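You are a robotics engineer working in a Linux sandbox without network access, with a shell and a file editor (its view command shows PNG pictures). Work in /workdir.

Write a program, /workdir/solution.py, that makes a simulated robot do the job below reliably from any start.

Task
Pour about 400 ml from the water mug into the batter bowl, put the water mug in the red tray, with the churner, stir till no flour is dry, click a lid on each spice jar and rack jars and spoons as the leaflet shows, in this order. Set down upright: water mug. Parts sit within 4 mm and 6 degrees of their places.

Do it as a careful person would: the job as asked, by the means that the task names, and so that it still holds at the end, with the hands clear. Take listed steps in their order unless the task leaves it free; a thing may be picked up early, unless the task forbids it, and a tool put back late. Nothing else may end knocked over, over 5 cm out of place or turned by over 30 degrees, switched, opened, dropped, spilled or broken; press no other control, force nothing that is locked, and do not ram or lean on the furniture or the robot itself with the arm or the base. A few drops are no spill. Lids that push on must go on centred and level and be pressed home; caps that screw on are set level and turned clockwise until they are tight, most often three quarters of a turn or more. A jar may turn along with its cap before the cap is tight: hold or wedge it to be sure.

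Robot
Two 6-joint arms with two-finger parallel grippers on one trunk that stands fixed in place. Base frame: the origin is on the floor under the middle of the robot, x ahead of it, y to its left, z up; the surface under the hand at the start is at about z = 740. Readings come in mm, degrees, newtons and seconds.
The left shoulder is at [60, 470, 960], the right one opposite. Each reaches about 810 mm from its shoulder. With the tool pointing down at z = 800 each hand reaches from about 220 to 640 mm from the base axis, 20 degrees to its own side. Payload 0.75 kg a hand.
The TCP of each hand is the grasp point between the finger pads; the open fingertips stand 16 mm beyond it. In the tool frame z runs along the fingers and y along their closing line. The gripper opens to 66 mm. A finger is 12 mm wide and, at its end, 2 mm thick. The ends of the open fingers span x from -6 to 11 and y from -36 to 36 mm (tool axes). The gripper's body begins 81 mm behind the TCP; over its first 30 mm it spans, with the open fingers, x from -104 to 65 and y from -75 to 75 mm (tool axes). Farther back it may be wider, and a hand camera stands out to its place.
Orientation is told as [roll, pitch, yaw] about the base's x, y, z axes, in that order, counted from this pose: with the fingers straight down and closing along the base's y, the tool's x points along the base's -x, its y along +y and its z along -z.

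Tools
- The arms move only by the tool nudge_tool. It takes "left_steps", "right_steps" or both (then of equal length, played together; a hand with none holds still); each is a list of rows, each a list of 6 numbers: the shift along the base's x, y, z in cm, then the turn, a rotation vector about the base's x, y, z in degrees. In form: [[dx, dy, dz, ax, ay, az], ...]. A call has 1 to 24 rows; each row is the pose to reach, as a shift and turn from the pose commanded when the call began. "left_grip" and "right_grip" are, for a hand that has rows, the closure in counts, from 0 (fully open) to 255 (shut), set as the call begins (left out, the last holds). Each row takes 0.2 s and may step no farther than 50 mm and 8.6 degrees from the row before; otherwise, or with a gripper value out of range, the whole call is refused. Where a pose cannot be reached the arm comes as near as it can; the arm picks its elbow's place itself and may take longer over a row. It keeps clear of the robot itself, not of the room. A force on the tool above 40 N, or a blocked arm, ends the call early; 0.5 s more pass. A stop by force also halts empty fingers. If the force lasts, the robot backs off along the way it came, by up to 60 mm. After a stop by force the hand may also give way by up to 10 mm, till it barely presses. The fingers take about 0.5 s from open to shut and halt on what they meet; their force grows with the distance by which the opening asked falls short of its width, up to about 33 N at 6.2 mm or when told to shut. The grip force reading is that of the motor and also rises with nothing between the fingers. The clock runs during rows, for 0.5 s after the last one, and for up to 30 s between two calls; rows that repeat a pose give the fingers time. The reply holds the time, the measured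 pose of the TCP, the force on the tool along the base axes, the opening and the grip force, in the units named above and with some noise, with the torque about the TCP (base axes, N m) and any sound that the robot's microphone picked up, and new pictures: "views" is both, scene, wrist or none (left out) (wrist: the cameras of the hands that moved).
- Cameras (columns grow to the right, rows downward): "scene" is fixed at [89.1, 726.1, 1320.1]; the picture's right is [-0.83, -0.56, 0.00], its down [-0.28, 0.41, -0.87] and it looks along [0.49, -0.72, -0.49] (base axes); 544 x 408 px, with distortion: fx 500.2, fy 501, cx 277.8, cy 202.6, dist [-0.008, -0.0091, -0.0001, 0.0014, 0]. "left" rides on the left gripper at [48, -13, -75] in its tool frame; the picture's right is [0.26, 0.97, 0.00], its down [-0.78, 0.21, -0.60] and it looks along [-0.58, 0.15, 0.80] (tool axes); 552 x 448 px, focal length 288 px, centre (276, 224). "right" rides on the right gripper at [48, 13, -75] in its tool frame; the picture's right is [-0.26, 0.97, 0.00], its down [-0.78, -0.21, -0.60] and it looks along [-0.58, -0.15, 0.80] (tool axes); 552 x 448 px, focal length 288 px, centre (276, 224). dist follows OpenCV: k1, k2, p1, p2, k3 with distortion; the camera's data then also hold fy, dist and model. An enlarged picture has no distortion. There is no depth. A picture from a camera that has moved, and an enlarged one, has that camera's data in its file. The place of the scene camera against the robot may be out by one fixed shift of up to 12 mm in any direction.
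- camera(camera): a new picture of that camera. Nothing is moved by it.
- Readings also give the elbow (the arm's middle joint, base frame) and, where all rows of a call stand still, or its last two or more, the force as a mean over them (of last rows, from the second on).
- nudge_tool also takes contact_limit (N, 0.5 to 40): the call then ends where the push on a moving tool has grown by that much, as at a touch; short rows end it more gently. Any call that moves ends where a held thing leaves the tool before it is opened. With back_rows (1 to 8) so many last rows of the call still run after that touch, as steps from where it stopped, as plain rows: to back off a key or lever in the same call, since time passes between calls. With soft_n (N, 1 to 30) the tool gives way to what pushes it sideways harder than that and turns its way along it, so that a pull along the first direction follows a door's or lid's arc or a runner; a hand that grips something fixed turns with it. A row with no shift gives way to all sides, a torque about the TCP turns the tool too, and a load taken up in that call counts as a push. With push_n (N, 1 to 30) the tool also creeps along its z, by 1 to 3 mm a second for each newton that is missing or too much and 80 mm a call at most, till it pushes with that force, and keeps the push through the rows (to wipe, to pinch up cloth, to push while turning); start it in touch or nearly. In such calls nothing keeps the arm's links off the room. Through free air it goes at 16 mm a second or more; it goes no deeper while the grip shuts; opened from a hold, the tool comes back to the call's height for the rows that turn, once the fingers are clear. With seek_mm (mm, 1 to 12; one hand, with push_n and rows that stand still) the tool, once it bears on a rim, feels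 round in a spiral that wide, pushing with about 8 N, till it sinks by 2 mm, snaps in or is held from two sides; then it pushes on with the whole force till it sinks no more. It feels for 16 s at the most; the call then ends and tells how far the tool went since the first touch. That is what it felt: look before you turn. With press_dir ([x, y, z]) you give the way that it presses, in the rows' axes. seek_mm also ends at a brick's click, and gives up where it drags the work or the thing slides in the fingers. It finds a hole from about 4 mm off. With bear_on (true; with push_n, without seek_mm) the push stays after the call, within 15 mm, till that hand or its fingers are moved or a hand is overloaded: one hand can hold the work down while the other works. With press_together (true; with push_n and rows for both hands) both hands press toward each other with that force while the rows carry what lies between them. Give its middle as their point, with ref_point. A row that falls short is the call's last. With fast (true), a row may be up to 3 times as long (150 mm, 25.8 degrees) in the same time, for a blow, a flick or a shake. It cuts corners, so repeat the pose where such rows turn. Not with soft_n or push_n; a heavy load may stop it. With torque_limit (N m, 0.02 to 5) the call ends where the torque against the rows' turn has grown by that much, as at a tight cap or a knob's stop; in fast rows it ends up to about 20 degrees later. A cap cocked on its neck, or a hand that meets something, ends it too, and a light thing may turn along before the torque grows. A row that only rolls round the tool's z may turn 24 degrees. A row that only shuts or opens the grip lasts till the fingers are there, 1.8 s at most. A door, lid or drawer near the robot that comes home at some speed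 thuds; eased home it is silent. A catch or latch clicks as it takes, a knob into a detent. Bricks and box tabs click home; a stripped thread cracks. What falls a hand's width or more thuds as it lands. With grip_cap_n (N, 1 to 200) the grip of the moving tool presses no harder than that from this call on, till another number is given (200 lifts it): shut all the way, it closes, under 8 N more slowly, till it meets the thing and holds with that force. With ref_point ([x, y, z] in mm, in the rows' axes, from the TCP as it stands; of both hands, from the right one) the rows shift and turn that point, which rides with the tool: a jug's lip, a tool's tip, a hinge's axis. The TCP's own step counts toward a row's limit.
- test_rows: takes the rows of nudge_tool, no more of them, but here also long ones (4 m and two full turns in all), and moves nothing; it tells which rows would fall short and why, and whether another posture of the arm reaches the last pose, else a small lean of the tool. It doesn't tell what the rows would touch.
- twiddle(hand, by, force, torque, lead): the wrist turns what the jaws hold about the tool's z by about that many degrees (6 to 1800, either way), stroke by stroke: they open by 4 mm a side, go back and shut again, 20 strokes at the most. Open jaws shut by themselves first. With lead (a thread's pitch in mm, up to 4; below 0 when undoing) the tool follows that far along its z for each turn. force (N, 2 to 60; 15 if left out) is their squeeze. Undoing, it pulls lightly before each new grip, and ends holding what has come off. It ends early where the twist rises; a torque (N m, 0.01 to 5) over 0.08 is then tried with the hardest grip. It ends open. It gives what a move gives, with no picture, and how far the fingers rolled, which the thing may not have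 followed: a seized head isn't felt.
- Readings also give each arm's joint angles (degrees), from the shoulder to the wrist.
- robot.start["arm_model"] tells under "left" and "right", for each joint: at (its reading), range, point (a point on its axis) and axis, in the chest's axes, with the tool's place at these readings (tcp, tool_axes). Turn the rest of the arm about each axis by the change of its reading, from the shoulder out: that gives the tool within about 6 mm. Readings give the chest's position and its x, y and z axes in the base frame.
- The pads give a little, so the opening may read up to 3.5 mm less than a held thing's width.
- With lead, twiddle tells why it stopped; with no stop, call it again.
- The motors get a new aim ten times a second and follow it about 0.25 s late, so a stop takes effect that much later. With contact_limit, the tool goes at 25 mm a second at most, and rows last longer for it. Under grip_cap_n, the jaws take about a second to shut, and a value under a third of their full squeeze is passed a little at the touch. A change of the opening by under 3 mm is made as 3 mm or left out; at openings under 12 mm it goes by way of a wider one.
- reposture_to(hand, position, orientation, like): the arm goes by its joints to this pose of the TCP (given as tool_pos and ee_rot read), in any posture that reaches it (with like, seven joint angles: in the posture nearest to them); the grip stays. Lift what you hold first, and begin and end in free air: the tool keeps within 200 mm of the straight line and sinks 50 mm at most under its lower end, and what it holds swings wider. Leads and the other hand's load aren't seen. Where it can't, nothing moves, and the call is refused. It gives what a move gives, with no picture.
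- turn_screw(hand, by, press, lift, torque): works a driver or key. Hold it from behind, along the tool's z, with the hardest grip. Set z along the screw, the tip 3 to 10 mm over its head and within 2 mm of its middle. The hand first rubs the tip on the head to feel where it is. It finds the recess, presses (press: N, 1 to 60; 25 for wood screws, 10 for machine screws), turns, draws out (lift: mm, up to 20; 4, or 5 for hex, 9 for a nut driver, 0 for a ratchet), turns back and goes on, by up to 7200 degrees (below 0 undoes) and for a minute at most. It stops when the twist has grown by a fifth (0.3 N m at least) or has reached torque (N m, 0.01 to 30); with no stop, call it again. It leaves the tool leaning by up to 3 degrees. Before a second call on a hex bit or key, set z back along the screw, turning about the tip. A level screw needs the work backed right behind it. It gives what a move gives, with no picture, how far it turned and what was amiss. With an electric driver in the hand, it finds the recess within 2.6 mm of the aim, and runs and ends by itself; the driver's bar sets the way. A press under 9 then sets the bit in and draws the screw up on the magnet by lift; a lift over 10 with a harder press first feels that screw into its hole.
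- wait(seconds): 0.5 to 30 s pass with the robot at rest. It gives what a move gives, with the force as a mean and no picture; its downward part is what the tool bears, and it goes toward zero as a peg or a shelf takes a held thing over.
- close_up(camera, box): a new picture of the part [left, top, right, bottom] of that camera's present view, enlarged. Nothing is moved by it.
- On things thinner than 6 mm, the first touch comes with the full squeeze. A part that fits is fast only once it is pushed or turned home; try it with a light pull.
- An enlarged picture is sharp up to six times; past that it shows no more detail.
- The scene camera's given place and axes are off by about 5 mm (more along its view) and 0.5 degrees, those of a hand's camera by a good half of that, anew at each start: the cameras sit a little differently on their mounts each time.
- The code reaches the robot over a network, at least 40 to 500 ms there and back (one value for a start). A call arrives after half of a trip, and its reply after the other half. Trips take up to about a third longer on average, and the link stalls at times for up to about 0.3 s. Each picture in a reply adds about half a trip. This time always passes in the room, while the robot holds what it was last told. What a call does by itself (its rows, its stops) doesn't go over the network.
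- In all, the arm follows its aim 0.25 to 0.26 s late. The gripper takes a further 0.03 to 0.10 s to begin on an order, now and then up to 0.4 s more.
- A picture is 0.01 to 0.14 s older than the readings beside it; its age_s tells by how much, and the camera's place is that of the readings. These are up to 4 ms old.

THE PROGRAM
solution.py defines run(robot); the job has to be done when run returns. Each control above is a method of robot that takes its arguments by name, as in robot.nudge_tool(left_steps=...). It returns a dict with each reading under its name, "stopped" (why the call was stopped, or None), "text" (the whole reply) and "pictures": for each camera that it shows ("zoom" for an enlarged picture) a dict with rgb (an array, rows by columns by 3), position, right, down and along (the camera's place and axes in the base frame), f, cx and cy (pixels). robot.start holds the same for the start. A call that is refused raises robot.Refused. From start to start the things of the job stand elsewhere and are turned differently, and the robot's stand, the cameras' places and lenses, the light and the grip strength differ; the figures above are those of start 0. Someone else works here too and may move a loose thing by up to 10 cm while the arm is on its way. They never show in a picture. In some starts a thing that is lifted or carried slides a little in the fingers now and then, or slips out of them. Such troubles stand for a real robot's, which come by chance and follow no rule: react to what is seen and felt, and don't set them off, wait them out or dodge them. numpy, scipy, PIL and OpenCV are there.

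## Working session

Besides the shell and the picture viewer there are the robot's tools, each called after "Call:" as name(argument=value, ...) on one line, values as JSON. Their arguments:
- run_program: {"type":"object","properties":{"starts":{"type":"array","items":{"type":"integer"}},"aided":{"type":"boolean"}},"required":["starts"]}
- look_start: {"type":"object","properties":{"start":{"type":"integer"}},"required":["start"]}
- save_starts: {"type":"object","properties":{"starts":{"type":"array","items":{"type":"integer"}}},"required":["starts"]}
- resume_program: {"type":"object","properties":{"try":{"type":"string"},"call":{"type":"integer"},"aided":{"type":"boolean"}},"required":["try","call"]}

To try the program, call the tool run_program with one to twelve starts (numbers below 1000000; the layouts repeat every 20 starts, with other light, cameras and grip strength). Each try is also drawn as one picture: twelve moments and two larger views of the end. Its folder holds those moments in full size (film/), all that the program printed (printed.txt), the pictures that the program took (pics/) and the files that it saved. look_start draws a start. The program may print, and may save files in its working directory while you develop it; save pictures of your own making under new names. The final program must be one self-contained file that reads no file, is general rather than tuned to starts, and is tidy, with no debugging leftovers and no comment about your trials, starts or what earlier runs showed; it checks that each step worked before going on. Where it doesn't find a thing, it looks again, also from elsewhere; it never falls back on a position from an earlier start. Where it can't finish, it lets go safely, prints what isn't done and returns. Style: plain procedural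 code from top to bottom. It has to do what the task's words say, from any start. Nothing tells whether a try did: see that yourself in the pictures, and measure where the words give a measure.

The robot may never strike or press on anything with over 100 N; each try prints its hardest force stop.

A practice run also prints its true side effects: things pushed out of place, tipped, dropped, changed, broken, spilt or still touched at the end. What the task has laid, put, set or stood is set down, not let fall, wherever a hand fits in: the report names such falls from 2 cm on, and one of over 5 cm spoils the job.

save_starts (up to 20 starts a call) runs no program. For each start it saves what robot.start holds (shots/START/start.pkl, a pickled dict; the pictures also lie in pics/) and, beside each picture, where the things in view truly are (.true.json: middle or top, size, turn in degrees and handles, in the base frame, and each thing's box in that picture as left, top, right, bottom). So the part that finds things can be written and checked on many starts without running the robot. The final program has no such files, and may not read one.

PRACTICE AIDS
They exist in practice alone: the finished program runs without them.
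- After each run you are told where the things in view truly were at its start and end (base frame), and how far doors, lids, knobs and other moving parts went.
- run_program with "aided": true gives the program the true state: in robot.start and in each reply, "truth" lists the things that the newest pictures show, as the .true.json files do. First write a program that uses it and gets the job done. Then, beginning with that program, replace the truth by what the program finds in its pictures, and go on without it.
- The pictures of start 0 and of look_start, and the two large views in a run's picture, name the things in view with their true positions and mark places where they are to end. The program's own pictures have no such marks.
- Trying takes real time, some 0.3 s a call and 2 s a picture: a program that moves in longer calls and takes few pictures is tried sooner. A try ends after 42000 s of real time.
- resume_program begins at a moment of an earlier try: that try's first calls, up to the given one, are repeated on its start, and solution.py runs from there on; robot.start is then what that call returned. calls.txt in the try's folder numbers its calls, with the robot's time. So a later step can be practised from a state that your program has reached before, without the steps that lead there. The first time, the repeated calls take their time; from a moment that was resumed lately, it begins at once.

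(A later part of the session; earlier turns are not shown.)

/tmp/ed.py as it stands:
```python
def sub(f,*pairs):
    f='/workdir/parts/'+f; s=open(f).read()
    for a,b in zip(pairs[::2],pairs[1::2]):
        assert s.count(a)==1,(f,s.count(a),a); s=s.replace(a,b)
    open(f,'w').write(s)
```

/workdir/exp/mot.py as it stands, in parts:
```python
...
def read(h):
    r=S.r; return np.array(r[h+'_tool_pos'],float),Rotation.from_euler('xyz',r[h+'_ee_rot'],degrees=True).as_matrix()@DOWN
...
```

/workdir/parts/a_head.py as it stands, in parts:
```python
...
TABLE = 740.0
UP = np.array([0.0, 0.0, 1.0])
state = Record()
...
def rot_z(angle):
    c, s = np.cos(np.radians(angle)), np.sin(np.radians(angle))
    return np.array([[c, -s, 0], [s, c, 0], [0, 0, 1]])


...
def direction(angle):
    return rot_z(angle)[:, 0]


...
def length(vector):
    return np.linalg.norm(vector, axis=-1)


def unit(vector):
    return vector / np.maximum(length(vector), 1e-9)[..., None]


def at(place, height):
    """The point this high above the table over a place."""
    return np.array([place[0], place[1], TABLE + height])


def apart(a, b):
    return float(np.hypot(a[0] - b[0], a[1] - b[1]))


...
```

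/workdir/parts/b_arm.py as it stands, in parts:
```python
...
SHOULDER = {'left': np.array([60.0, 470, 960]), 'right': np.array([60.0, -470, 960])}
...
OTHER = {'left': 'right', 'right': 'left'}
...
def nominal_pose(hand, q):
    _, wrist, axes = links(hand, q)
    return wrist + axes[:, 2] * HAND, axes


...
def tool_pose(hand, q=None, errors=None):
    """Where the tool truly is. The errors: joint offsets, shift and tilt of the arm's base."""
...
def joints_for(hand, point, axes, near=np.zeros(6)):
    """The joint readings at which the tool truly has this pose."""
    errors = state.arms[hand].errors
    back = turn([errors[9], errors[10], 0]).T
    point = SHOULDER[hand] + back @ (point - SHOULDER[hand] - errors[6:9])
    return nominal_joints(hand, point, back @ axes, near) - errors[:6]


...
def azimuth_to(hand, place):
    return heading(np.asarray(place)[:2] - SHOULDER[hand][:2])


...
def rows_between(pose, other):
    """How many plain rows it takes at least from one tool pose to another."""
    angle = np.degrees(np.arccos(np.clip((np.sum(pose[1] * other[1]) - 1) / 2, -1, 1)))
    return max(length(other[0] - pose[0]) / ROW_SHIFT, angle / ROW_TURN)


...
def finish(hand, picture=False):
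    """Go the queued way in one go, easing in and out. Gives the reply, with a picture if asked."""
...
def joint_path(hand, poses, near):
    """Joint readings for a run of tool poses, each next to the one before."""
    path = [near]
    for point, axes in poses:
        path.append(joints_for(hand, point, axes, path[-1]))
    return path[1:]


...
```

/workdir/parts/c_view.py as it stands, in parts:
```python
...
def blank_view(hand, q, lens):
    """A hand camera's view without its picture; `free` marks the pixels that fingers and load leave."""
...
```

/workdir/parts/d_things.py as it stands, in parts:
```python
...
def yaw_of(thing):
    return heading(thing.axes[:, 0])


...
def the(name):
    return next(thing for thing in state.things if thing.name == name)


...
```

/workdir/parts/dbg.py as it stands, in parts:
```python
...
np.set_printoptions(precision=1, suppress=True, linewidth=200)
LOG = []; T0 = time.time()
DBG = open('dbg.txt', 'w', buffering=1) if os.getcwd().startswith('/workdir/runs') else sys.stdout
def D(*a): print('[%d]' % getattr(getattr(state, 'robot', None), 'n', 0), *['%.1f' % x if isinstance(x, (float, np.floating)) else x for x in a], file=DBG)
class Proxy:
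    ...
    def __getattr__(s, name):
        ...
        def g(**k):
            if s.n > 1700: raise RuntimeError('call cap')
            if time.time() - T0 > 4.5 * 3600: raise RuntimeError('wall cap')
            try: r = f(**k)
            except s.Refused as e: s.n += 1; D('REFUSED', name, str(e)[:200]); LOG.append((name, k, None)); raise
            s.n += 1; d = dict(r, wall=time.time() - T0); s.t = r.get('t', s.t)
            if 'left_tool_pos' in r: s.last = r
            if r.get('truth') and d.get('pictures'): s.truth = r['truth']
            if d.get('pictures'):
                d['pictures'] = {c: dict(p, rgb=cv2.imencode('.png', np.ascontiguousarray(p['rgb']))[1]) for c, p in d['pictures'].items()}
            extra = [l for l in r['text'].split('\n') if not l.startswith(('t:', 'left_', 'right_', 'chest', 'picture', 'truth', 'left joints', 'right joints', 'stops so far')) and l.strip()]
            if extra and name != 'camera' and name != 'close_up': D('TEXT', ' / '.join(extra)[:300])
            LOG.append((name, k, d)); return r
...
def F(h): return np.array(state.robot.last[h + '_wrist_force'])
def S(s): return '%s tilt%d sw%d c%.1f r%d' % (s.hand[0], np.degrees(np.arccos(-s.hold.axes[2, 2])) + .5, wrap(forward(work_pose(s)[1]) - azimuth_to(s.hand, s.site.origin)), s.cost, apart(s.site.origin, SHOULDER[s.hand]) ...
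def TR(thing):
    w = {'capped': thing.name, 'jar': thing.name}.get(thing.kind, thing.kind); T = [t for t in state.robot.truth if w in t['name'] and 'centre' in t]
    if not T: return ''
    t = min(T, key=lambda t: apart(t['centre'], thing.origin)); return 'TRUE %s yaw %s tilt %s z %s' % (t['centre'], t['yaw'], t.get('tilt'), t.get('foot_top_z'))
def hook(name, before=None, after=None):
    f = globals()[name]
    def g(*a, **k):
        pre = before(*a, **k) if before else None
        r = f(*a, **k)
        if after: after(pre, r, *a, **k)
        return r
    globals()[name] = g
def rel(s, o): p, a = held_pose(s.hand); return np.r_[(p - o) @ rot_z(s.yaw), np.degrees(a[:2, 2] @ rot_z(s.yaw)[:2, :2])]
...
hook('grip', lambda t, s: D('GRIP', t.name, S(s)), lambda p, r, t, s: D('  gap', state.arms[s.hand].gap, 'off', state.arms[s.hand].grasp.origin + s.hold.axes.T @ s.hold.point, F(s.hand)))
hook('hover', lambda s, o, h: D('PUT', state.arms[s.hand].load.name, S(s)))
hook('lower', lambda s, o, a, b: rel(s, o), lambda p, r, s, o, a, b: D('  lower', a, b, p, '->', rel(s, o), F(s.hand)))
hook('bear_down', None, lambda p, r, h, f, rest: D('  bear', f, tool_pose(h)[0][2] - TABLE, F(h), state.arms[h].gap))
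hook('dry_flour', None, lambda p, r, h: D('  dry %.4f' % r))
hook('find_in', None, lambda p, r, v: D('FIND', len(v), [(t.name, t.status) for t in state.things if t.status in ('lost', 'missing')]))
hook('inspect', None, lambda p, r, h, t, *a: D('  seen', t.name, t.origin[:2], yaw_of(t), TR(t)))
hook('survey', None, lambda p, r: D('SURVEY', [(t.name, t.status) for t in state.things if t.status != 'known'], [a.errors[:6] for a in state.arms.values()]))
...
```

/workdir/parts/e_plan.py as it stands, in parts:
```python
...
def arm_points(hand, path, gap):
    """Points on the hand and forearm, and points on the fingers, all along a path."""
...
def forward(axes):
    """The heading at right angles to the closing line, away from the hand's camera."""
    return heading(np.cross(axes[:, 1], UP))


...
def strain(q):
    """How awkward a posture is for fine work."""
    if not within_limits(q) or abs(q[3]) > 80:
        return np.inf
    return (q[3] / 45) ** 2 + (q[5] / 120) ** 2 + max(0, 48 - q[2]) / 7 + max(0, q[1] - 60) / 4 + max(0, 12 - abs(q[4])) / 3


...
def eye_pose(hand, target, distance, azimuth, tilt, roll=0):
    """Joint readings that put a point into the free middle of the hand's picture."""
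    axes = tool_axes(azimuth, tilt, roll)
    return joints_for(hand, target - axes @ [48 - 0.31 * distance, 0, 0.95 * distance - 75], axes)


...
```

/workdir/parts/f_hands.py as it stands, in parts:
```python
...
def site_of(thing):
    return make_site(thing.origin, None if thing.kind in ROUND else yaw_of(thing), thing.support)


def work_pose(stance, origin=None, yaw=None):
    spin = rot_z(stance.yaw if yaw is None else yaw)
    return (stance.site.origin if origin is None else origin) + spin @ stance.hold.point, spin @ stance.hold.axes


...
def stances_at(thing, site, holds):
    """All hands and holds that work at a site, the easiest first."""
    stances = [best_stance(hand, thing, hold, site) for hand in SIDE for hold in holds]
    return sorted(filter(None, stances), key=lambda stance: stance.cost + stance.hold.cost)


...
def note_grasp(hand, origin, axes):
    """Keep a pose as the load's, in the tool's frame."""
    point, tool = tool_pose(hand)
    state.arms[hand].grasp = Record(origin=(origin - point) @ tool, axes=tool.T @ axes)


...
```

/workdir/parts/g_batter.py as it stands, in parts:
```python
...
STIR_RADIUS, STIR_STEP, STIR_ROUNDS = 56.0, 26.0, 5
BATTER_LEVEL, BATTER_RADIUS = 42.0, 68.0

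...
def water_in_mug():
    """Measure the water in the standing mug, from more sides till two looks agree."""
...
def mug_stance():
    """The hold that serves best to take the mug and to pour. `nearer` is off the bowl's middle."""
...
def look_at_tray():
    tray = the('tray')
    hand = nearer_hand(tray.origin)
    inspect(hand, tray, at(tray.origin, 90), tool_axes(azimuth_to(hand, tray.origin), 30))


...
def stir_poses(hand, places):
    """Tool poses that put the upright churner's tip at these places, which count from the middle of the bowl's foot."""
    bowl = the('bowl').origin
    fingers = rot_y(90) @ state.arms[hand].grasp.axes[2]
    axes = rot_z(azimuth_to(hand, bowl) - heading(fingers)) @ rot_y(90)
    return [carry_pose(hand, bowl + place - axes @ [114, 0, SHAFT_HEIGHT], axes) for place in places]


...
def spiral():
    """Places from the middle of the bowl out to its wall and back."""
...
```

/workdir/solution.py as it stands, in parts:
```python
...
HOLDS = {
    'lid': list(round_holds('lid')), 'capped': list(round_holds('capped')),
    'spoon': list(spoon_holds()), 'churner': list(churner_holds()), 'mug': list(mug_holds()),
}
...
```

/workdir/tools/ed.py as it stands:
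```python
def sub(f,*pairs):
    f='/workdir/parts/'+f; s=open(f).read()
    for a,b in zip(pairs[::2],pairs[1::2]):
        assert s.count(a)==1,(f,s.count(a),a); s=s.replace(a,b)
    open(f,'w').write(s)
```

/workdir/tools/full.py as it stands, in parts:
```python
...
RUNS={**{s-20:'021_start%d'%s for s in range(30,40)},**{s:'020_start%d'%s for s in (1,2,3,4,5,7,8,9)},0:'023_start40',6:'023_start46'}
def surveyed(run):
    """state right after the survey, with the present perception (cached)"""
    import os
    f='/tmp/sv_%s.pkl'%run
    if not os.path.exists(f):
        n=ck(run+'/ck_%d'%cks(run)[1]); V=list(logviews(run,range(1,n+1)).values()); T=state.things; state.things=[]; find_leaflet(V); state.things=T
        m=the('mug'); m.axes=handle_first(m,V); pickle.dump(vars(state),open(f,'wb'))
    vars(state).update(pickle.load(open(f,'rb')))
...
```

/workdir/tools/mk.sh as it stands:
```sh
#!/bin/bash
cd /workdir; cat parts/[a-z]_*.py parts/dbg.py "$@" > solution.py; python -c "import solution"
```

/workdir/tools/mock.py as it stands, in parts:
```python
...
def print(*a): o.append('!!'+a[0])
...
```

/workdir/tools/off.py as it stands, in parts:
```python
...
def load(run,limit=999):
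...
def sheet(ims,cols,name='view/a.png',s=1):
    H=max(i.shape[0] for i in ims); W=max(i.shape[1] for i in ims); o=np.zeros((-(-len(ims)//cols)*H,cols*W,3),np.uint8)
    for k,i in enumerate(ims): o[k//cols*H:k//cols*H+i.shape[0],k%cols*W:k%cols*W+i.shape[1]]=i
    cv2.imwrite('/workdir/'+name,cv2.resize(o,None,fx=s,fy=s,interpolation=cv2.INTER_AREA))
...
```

```bash
cd /workdir; cat tools/full.py; cat > /tmp/lk.py <<'E'
exec(open('/workdir/tools/full.py').read())
for L in sorted(RUNS):
    surveyed(RUNS[L])
    for a in state.arms.values(): a.way,a.order,a.asked=[],{},None
    ch,bowl=the('churner'),the('bowl')
    picks=[p for p in stances_at(ch,site_of(ch),HOLDS['churner']) if apart(SHOULDER[p.hand],bowl.origin)<745]
    s=picks[0]; h=s.hand; arm=state.arms[h]; arm.q=joints_for(h,*work_pose(s)); note_grasp(h,ch.origin,ch.axes)
    o=OTHER[h]; target=at(bowl.origin,BATTER_LEVEL); poses=[]
    for distance, slant, roll in product((440, 500, 560), range(22, 56, 2), (0, 160, -160)):
        q = eye_pose(o, target, distance, azimuth_to(o, target), slant + (18 if roll else -18), roll)
        poses.append((slant / 5 + distance / 150 + strain(q), q, distance, slant, roll))
    b=min(poses,key=lambda p:p[0]); q=b[1]
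    aside=35*direction(azimuth_to(o,bowl.origin))
    path=joint_path(h,stir_poses(h,spiral()+[aside+90*UP,110*UP]),np.zeros(6))
    A=np.concatenate(arm_points(h,path[::2]+path[-2:],14)); B=np.concatenate(arm_points(o,[q],66))
    from scipy.spatial import cKDTree
    d=cKDTree(A).query(B)[0].min()
    v=blank_view(o,q,state.arms[o].lens); ray=unit(v.place-target)
    P=np.concatenate(arm_points(h,path[-2:-1],14)); t=(v.place[2]-target[2])/(v.place[2]-P[:,2]); sh=v.place+(P-v.place)*t[:,None]; sh=sh[t>0]
    print(L,h[0],'bowl r',round(apart(bowl.origin,SHOULDER[o])),round(apart(bowl.origin,SHOULDER[h])),b[2:],'strain %.1f'%strain(q),'slant %.0f'%np.degrees(np.arccos(ray[2])),'clear %.0f'%d,'shadow %.0f'%length((sh-target)[:,:2]).min(),'z',(tool_pose(o,q)[0][2]-TABLE).round(),'stir strain %.1f'%max(map(strain,path)),'rows',len(spiral()),'max step %.2f'%max(rows_between(nominal_pose(h,a),nominal_pose(h,b)) for a,b in zip(path[:-3],path[1:-2])))
E
python /tmp/lk.py
```

```text
# offline helpers with all parts
exec(open('/workdir/tools/off.py').read())
for _f in sorted(glob.glob('/workdir/parts/[e-z]_*.py')): exec(compile(open(_f).read(),_f,'exec'))
def pics(run,calls,first=0):
    st,log=pickle.load(open(f'/workdir/runs/{run}/log.pkl','rb'))
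    return [list(dec(p)['rgb'][...,::-1] for p in log[c-1-first][2]['pictures'].values())[0] for c in calls]
def cks(run): return sorted(int(f.split('_')[-1][:-4]) for f in glob.glob('/workdir/runs/%s/ck_*'%run))
def ck_at(run,call): return ck(run+'/ck_%d'%max(c for c in cks(run) if c<=call))
RUNS={**{s-20:'021_start%d'%s for s in range(30,40)},**{s:'020_start%d'%s for s in (1,2,3,4,5,7,8,9)},0:'023_start40',6:'023_start46'}
def surveyed(run):
    """state right after the survey, with the present perception (cached)"""
    import os
    f='/tmp/sv_%s.pkl'%run
    if not os.path.exists(f):
        n=ck(run+'/ck_%d'%cks(run)[1]); V=list(logviews(run,range(1,n+1)).values()); T=state.things; state.things=[]; find_leaflet(V); state.things=T
        m=the('mug'); m.axes=handle_first(m,V); pickle.dump(vars(state),open(f,'wb'))
    vars(state).update(pickle.load(open(f,'rb')))
def S(s): return '%s tilt%d sw%d c%.1f r%d' % (s.hand[0], np.degrees(np.arccos(-s.hold.axes[2, 2])) + .5, wrap(forward(work_pose(s)[1]) - azimuth_to(s.hand, s.site.origin)), s.cost, apart(s.site.origin, SHOULDER[s.hand])) if s else None
0 l bowl r 813 695 (440, 24, -160) strain 2.3 slant 27 clear 73 shadow 188 z 352.0 stir strain 0.1 rows 115 max step 0.71
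1 l bowl r 742 662 (440, 22, -160) strain 1.9 slant 25 clear 79 shadow 196 z 358.0 stir strain 0.1 rows 115 max step 0.71
2 l bowl r 778 706 (440, 22, -160) strain 1.8 slant 24 clear 71 shadow 178 z 358.0 stir strain 0.1 rows 115 max step 0.71
3 l bowl r 885 638 (440, 32, 160) strain 1.9 slant 33 clear 77 shadow 159 z 326.0 stir strain 0.1 rows 115 max step 0.71
4 l bowl r 760 617 (440, 22, 160) strain 1.8 slant 23 clear 63 shadow 132 z 358.0 stir strain 0.1 rows 115 max step 0.71
5 l bowl r 757 685 (440, 22, 160) strain 1.9 slant 23 clear 57 shadow 117 z 358.0 stir strain 0.1 rows 115 max step 0.71
6 l bowl r 866 688 (440, 30, -160) strain 1.8 slant 33 clear 87 shadow 218 z 333.0 stir strain 0.1 rows 115 max step 0.71
7 l bowl r 790 657 (440, 24, -160) strain 1.8 slant 27 clear 78 shadow 196 z 352.0 stir strain 0.1 rows 115 max step 0.72
8 l bowl r 765 630 (440, 22, -160) strain 1.8 slant 24 clear 78 shadow 193 z 358.0 stir strain 0.1 rows 115 max step 0.71
9 l bowl r 786 630 (440, 22, -160) strain 2.1 slant 25 clear 76 shadow 190 z 358.0 stir strain 0.1 rows 115 max step 0.72
10 l bowl r 714 645 (440, 22, 160) strain 1.9 slant 23 clear 66 shadow 138 z 358.0 stir strain 0.1 rows 115 max step 0.71
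11 l bowl r 866 616 (440, 30, -160) strain 2.1 slant 32 clear 91 shadow 225 z 333.0 stir strain 0.1 rows 115 max step 0.71
12 l bowl r 808 605 (440, 24, -160) strain 1.9 slant 27 clear 81 shadow 197 z 352.0 stir strain 0.1 rows 115 max step 0.72
13 l bowl r 787 620 (440, 24, -160) strain 1.9 slant 27 clear 82 shadow 199 z 352.0 stir strain 0.1 rows 115 max step 0.72
14 l bowl r 796 709 (440, 24, -160) strain 1.9 slant 26 clear 73 shadow 188 z 352.0 stir strain 0.1 rows 115 max step 0.71
15 l bowl r 871 607 (440, 32, -160) strain 1.9 slant 34 clear 94 shadow 238 z 326.0 stir strain 0.1 rows 115 max step 0.71
16 l bowl r 702 685 (440, 22, 160) strain 1.9 slant 23 clear 63 shadow 139 z 358.0 stir strain 0.1 rows 115 max step 0.71
17 l bowl r 775 646 (440, 22, 160) strain 1.9 slant 23 clear 59 shadow 126 z 358.0 stir strain 0.1 rows 115 max step 0.72
18 l bowl r 780 648 (440, 22, 160) strain 1.9 slant 23 clear 58 shadow 123 z 358.0 stir strain 0.1 rows 115 max step 0.71
19 l bowl r 779 639 (440, 22, 160) strain 1.8 slant 23 clear 59 shadow 122 z 358.0 stir strain 0.1 rows 115 max step 0.71
```

```bash
cd /workdir; cat /tmp/b2.py; python - <<'E'
import pickle, numpy as np
B=pickle.load(open('/tmp/batter.pkl','rb'))
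print(type(B), len(B))
for k,v in (B.items() if isinstance(B,dict) else enumerate(B)):
    print(k, [(round(x[0]), x[1].shape, x[4]) for x in v] if isinstance(v,list) else [getattr(x,'shape',x) for x in v])
E
```

```text
exec(open('/workdir/tools/full.py').read())
import re
ims=[]; out={}
for f in sorted(glob.glob('/workdir/runs/027_*')):
    run=f.split('/')[-1]; L=open(f+'/dbg.txt').read()
    c0=int(re.search(r'\[(\d+)\] ===== stir',L).group(1)); c1=int(re.search(r'\[(\d+)\] PUT churner',L).group(1))
    ck_at(run,c0); st,log=pickle.load(open(f+'/log.pkl','rb')); bowl=the('bowl'); got=[]; t=0
    for i,(n,k,r) in enumerate(log):
        if r and 't' in r: t=r['t']
        if i==c1: t1=t
        if r and 'left_tool_pos' in r: take_readings(r)
        if i>c1 and r and r.get('pictures'):
            for h,p in r['pictures'].items():
                v=make_view(k['camera'] if h=='zoom' else h,dec(p))
                g=np.arange(-80,80,1.); spots=bowl.origin+np.stack(np.meshgrid(g,g,[42.]),-1)[:,:,0]
                ins=length((spots-bowl.origin)[...,:2])<66
                if shows(v,spots)[ins].mean()>.8 and unit(v.place-at(bowl.origin,42))[2]>.72:
                    got.append((t-t1,sample(v.rgb,project(v,spots)),sample(v.colour,project(v,spots)),shows(v,spots),unit(v.place-at(bowl.origin,42))[2]))
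        if len(got)>=2: break
    out[run]=got
    for dt,rgb,col,sh,z in got[:2]:
        im=np.ascontiguousarray(np.clip(rgb*1.15,0,255).astype(np.uint8)[...,::-1]); cv2.putText(im,'%s %ds'%(run[-2:],dt),(2,12),0,0.42,(0,0,255),1); ims.append(im)
pickle.dump(out,open('/tmp/batter.pkl','wb')); sheet(ims,8,'view/m.png',1.15)
<class 'dict'> 12
027_start80 [(26, (160, 160, 3), np.float64(0.7513553054018942)), (41, (160, 160, 3), np.float64(0.7483845330793452))]
027_start81 [(52, (160, 160, 3), np.float64(0.8145313099458007)), (60, (160, 160, 3), np.float64(0.8810669920614772))]
027_start82 [(31, (160, 160, 3), np.float64(0.7708819391276244)), (38, (160, 160, 3), np.float64(0.7428751283412743))]
027_start83 [(48, (160, 160, 3), np.float64(0.7899218074083246)), (53, (160, 160, 3), np.float64(0.8653331804005403))]
027_start85 [(41, (160, 160, 3), np.float64(0.7773020844029851)), (46, (160, 160, 3), np.float64(0.789625198623421))]
027_start86 [(48, (160, 160, 3), np.float64(0.8165052289358053))]
027_start89 [(26, (160, 160, 3), np.float64(0.7425076715557254)), (41, (160, 160, 3), np.float64(0.8313424576420794))]
027_start92 [(44, (160, 160, 3), np.float64(0.8589849182965656)), (50, (160, 160, 3), np.float64(0.8492830540160127))]
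027_start93 [(40, (160, 160, 3), np.float64(0.7861672939646915)), (52, (160, 160, 3), np.float64(0.9059572845533402))]
027_start94 [(48, (160, 160, 3), np.float64(0.7615188243630708)), (54, (160, 160, 3), np.float64(0.7601436292022412))]
027_start97 [(41, (160, 160, 3), np.float64(0.8124614143277008)), (46, (160, 160, 3), np.float64(0.8799740302320305))]
027_start98 [(24, (160, 160, 3), np.float64(0.7530186503111349)), (41, (160, 160, 3), np.float64(0.7980832524850625))]
```

```bash
cd /workdir; cat parts/c_view.py
```

```text
# ---------------------------------------------------------------- pictures

# Colours as log(R/G), log(B/G) and log(G), each less the table's, then the spread in brightness.
COLOURS = {
    'turmeric': (0.47, -1.13, -0.1, 0.5), 'chilli': (1.1, -0.13, -0.93, 0.5), 'mustard': (0.35, 0.05, -1.1, 0.45),
    'salt': (0.17, 0.15, 0.28, 0.2), 'cumin': (0.37, -0.23, -0.48, 0.35), 'coriander': (0.07, -0.45, -0.27, 0.4),
    'steel': (0.19, 0.11, -0.1, 0.7), 'china': (0.19, 0.16, 0.0, 0.5), 'teak': (0.59, -0.45, -0.75, 0.7),
    'mug': (0.19, 0.10, -0.8, 0.5), 'flour': (0.22, -0.04, 0.22, 0.3), 'wood': (0.54, -0.31, -0.45, 0.6),
    'rim': (0.19, 0.11, -0.3, 1.3), 'red': (1.28, -0.17, -1.1, 0.5), 'table': (0.0, 0.0, -0.1, 0.9),
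}
GLINT = (0.19, 0.12, 0.3)
SPICES = ('turmeric', 'chilli', 'mustard', 'salt', 'cumin', 'coriander')
SEARCH_AREA = np.array([[180.0, -740.0], [850.0, 620.0]])
FINGER = np.array([[x, y, z] for z, half, inner, outer in ((16, 6, 0, 2), (-25, 13, 0, 18), (-62, 24, 1, 32))
                   for x in (-half, half) for y in (inner, outer)], float)


def camera_pose(view, errors=None):
    """Place and axes of a hand camera, its mounting error included."""
    arm = state.arms[view.hand]
    errors = arm.errors if errors is None else errors
    point, axes = tool_pose(view.hand, view.q, errors)
    return point + axes @ (arm.mount[0] + errors[11:14]), axes @ arm.mount[1] @ turn(errors[14:17])


def project(view, points):
    seen = (points - view.place) @ view.axes
    return seen[..., :2] / np.maximum(seen[..., 2:], 1) * view.f + view.centre


def back_project(view, pixels, height):
    rays = np.c_[(pixels - view.centre) / view.f, np.ones(len(pixels))] @ view.axes.T
    return view.place + rays * ((TABLE + height - view.place[2]) / np.minimum(rays[:, 2], -0.05))[:, None]


def sample(image, pixels):
    grid = np.clip(pixels - 0.5, -10, 5000).astype(np.float32).reshape(len(pixels), -1, 2)
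    values = cv2.remap(image, grid, None, cv2.INTER_LINEAR, borderMode=cv2.BORDER_CONSTANT)
    return values.reshape(pixels.shape[:-1] + image.shape[2:])


def hide(view, points, margin):
    """Leave the outline of these points out of a view's usable part."""
    hull = cv2.convexHull(np.clip(project(view, points), -5000, 5000).astype(np.int32))
    cv2.fillConvexPoly(view.free, hull, 0)
    cv2.polylines(view.free, [hull], True, 0, 2 * margin)


def finger_points(gap, side):
    return (FINGER + [0, gap / 2, 0]) * [1, side, 1]


def blank_view(hand, q, lens):
    """A hand camera's view without its picture; `free` marks the pixels that fingers and load leave."""
    arm = state.arms[hand]
    view = Record(hand=hand, q=q, f=lens['f'], centre=np.array([lens['cx'], lens['cy']]), sightings=[])
    view.place, view.axes = camera_pose(view)
    view.free = np.pad(np.ones(np.array(lens['rgb'].shape[:2]) - 6, np.float32), 3)
    point, axes = tool_pose(hand, q)
    for side in (-1, 1):
        hide(view, point + finger_points(arm.gap, side) @ axes.T, 10)
    view.past_fingers = view.free.copy()
    for part in BULK[arm.load.kind] if arm.load else ():
        hide(view, point + to_world(arm.grasp, part_points(*part)) @ axes.T, 8)
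    return view


def shows(view, points):
    return (sample(view.free, project(view, points)) > 0.99) & ((points - view.place) @ view.axes[:, 2] > 30)


def make_view(hand, picture):
    arm = state.arms[hand]
    axes = camera_axes(picture) @ arm.mount[1].T
    view = blank_view(hand, nominal_joints(hand, picture['position'] - axes @ arm.mount[0], axes, arm.q), picture)
    view.rgb = cv2.GaussianBlur(picture['rgb'].astype(np.float32), (0, 0), 0.6)
    logs = np.log(view.rgb + 4)
    view.colour = np.dstack([logs[..., 0] - logs[..., 1], logs[..., 2] - logs[..., 1], logs[..., 1]])
    spots = project(view, table_grid(8))
    seen = sample(view.colour, spots)[sample(view.free, spots) > 0.99]
    green = seen[(seen[:, 0] < -0.07) & (seen[:, 1] < -0.04) & (seen[:, 1] > -0.45) & (seen[:, 2] > 3.9)]
    if len(green) > 40:
        arm.table_colour = np.median(green, axis=0)
    view.colour -= arm.table_colour
    view.colour[view.rgb.min(2) > 225] = GLINT
    return view


def table_grid(step):
    return np.stack(np.meshgrid(*[np.arange(a, b, step) for a, b in SEARCH_AREA.T], [TABLE], indexing='ij'), -1)[:, :, 0]


def likeness(colours, name):
    """How well colours match a named one, from 0 to 1."""
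    a, b, brightness, spread = COLOURS[name]
    tolerance = 0.06 + 0.25 * np.hypot(a, b)
    return np.exp(-((colours[..., 0] - a) ** 2 + (colours[..., 1] - b) ** 2) / tolerance ** 2
                  - ((colours[..., 2] - brightness) / spread) ** 2 / 2).astype(np.float32)


# ------------------------------------------------------------- calibration

# Joint offsets, base shift, base tilt, camera shift and camera turn.
ERROR_SPREAD = np.array([0.7, 0.7, 0.7, 2, 2, 3, 6, 6, 6, 0.3, 0.3, 2, 2, 2, 0.3, 0.3, 0.3])


def camera_slopes(view):
    """How the camera shifts and turns (radians) with each of its arm's errors."""
    def change(errors):
        place, axes = camera_pose(view, errors)
        spin = axes @ view.axes.T
        return np.r_[place, spin[2, 1], spin[0, 2], spin[1, 0]]
    return slopes(change, state.arms[view.hand].errors, 0.01)[1]


def round_blobs(view):
    """The free-standing jar-sized patches of a view: middle pixel, height and colour number."""
    mask = ((view.colour[..., 0] > 0.1) | (view.colour[..., 1] < -0.3)) * view.free
    mask = cv2.morphologyEx(mask.astype(np.uint8), cv2.MORPH_OPEN, np.ones((3, 3)))
    blobs = []
    for contour in cv2.findContours(mask, cv2.RETR_EXTERNAL, cv2.CHAIN_APPROX_NONE)[0]:
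        pixels = contour[:, 0] + 0.5
        if cv2.contourArea(contour) < max(120, 0.85 * cv2.contourArea(cv2.convexHull(contour))) \
                or sample(view.free, pixels + 2 * unit(pixels - pixels.mean(0))).min() < 0.5:
            continue
        colour = np.median(sample(view.colour, 0.6 * pixels + 0.4 * pixels.mean(0)), axis=0)
        name = max(SPICES + ('steel',), key=lambda name: likeness(colour, name))
        pale = name in ('salt', 'steel')
        height = 14.5 if pale else 25.0
        middle, sides, _ = cv2.minAreaRect(back_project(view, pixels, height)[:, :2].astype(np.float32))
        if np.all((middle > SEARCH_AREA[0]) & (middle < SEARCH_AREA[1])) and 38 < min(sides) < 60 \
                and max(sides) < (min(sides) + 6 if pale else 105) and unit(view.place - at(middle, height))[2] > 0.55:
            blobs.append(np.r_[project(view, at(middle, height)), height, 6 if pale else SPICES.index(name)])
    return np.array(blobs).reshape(-1, 4)


def calibrate_roughly(views):
    """Fit both arms' errors so that the blobs of all views fall on each other."""
    found = [(view, blobs) for view, blobs in ((view, round_blobs(view)) for view in views) if len(blobs)]
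    if len(found) < 6:
        raise Trouble('too little was seen to calibrate the cameras')
    colour = np.concatenate([blobs[:, 3] for _, blobs in found])
    first, second = np.where(np.triu(colour[:, None] == colour, 1))
    prior = np.tile(ERROR_SPREAD, 2) ** -2
    for width in (45, 35, 28, 22, 17, 13, 10, 8, 6, 5, 4, 4):
        places, shifts = [], []
        for view, blobs in found:
            points = back_project(view, blobs[:, :2], blobs[:, 2])
            rays, twist = (points - view.place)[:, :, None], camera_slopes(view)
            moves = twist[:3] + np.cross(twist[3:], rays, axisa=0, axisb=1, axisc=1)
            shift = np.zeros((len(points), 2, 34))
            shift[:, :, error_slice(view.hand)] = (moves - rays * moves[:, 2:] / rays[:, 2:])[:, :2]
            places.append(points[:, :2])
            shifts.append(shift)
        places, shifts = np.concatenate(places), np.concatenate(shifts)
        gaps = places[first] - places[second]
        misfit = (length(gaps) / width) ** 2
        weight = np.where(colour[first] < 6, 1 / (1 + misfit) ** 2, np.exp(-misfit)) / (2 * width + 10)
        rows = (shifts[first] - shifts[second]).reshape(-1, 34)
        weighted = rows.T * np.repeat(weight, 2)
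        pull = weighted @ gaps.ravel() + prior * all_errors()
        adjust_errors(-np.linalg.solve(weighted @ rows + np.diag(prior), pull), views)


def error_slice(hand):
    return slice(0, 17) if hand == 'left' else slice(17, 34)


def all_errors():
    return np.r_[state.arms['left'].errors, state.arms['right'].errors]


def adjust_errors(step, views):
    for hand, arm in state.arms.items():
        arm.errors = arm.errors + step[error_slice(hand)]
    for view in views:
        view.place, view.axes = camera_pose(view)
```

```bash
cd /workdir; cat > /tmp/b3.py <<'E'
exec(open('/workdir/tools/full.py').read())
B=pickle.load(open('/tmp/batter.pkl','rb')); ims=[]
g=np.arange(-80,80.); r=np.hypot(*np.meshgrid(g,g))
for k,v in B.items():
    dt,rgb,c,sh,z=v[-1]
    white=(r<68)&sh&(c[...,0]>.12)&(c[...,1]>-.13)&(c[...,2]>.1)
    m=cv2.morphologyEx(white.astype(np.uint8),cv2.MORPH_OPEN,np.ones((3,3)))
    im=np.ascontiguousarray(np.clip(rgb*1.15,0,255).astype(np.uint8)[...,::-1]); ims.append(im.copy())
    im[m>0]=(255,0,0); cv2.putText(im,'%s %ds'%(k[-2:],dt),(2,12),0,0.42,(0,0,255),1); ims.append(im)
sheet(ims,8,'view/m.png',1.15)
E
python /tmp/b3.py
```

```text
(no output)
```

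View /workdir/view/m.png

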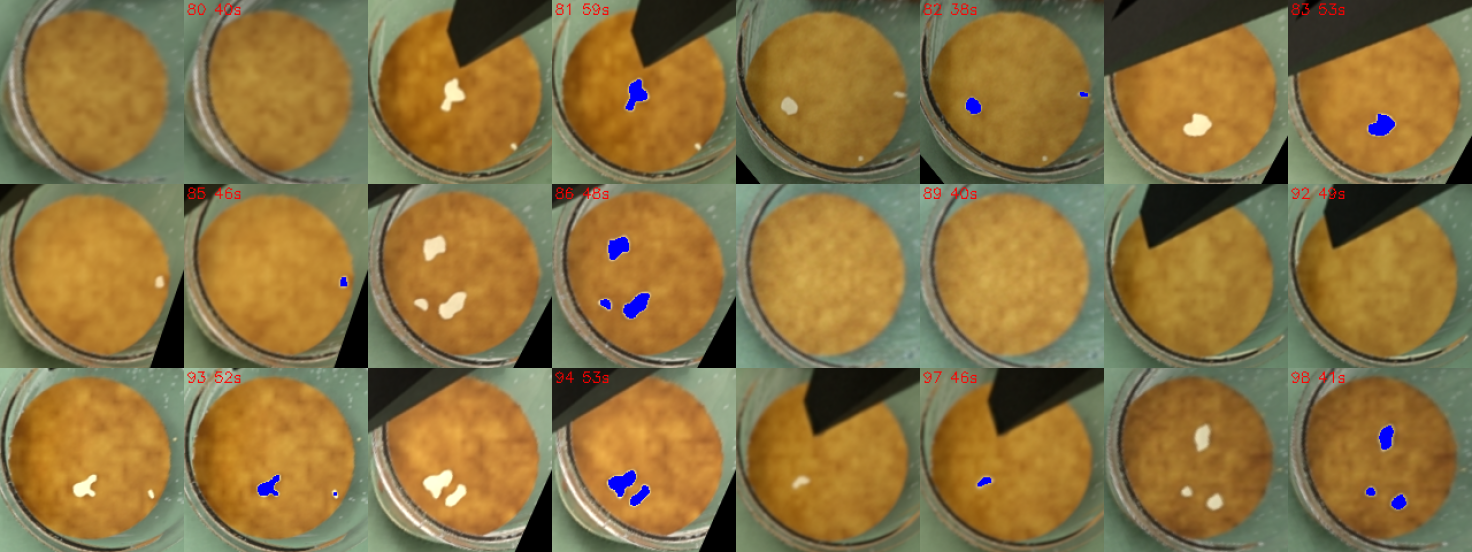

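```bash
cd /workdir; python - <<'E'
exec(open('/workdir/tools/ed.py').read())
sub('g_batter.py','BATTER_LEVEL, BATTER_RADIUS = 42.0, 68.0','BATTER_LEVEL, BATTER_RADIUS = 42.0, 71.0')
sub('dbg.py',"if time.time() - T0 > 4.5 * 3600:","if time.time() - T0 > WALL * 60:",
"LOG = []; T0","SWITCH = open('/workdir/dev_switch').read(); WALL = 50\nLOG = []; T0",
"hook('hover', lambda s, o, h:","hook('hover', lambda s, o:",
"hook('lower', lambda s, o, a, b: rel(s, o), lambda p, r, s, o, a, b: D('  lower', a, b, p, '->', rel(s, o), F(s.hand)))",
"hook('lower', lambda s, o, a: rel(s, o), lambda p, r, s, o, a: D('  lower', a, p, '->', rel(s, o), F(s.hand)))",
"hook('bear_down', None, lambda p, r, h, f, rest: D('  bear', f, tool_pose(h)[0][2] - TABLE, F(h), state.arms[h].gap))",
"hook('bear_down', lambda *a: state.snaps, lambda p, r, h, pt, a, f: D('  bear', f, 'snap', state.snaps - p, (tool_pose(h)[0] - pt) @ rot_z(forward(a)), F(h), state.arms[h].gap))\n"
"def _miss(h, p, a, *k): finish(h); return (tool_pose(h)[0] - p) @ rot_z(azimuth_to(h, p)), state.robot.n\n"
"hook('settle', _miss, lambda p, r, h, pt, a, *k: D('  settle', p[0], state.robot.n - p[1], _miss(h, pt, a)[0]))",
"hook('dry_flour', None, lambda p, r, h: D('  dry %.4f' % r))",
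"hook('dry_lumps', None, lambda p, r, v: D('  lumps', [(int(a), q[:2].round()) for a, q in r], 'sim', state.robot.t, 'wall', (time.time() - T0) / 60))",
"hook('inspect', None, lambda p, r, h, t, *a: D('  seen', t.name, t.origin[:2], yaw_of(t), TR(t)))",
"hook('measure', lambda v, t: t.origin.copy(), lambda p, r, v, t: D('  seen', r, t.name, t.origin[:2], yaw_of(t), 'jump', apart(p, t.origin), TR(t)))")
E
cat > exp/dry.py <<'E'
# dry variant: the mug is only measured, the churner stays above the flour
def pour():
    D('water', water_in_mug()); s = mug_stance(); D('mug stance', S(s), s.nearer); look_at_tray()
_stir_poses = stir_poses
def stir_poses(hand, places): return _stir_poses(hand, [np.r_[p[:2], max(p[2], 110)] for p in places])
_dry = dry_lumps
def dry_lumps(view): _dry(view); return []
E
tools/mk.sh exp/dry.py
```

```text
(no output)
```

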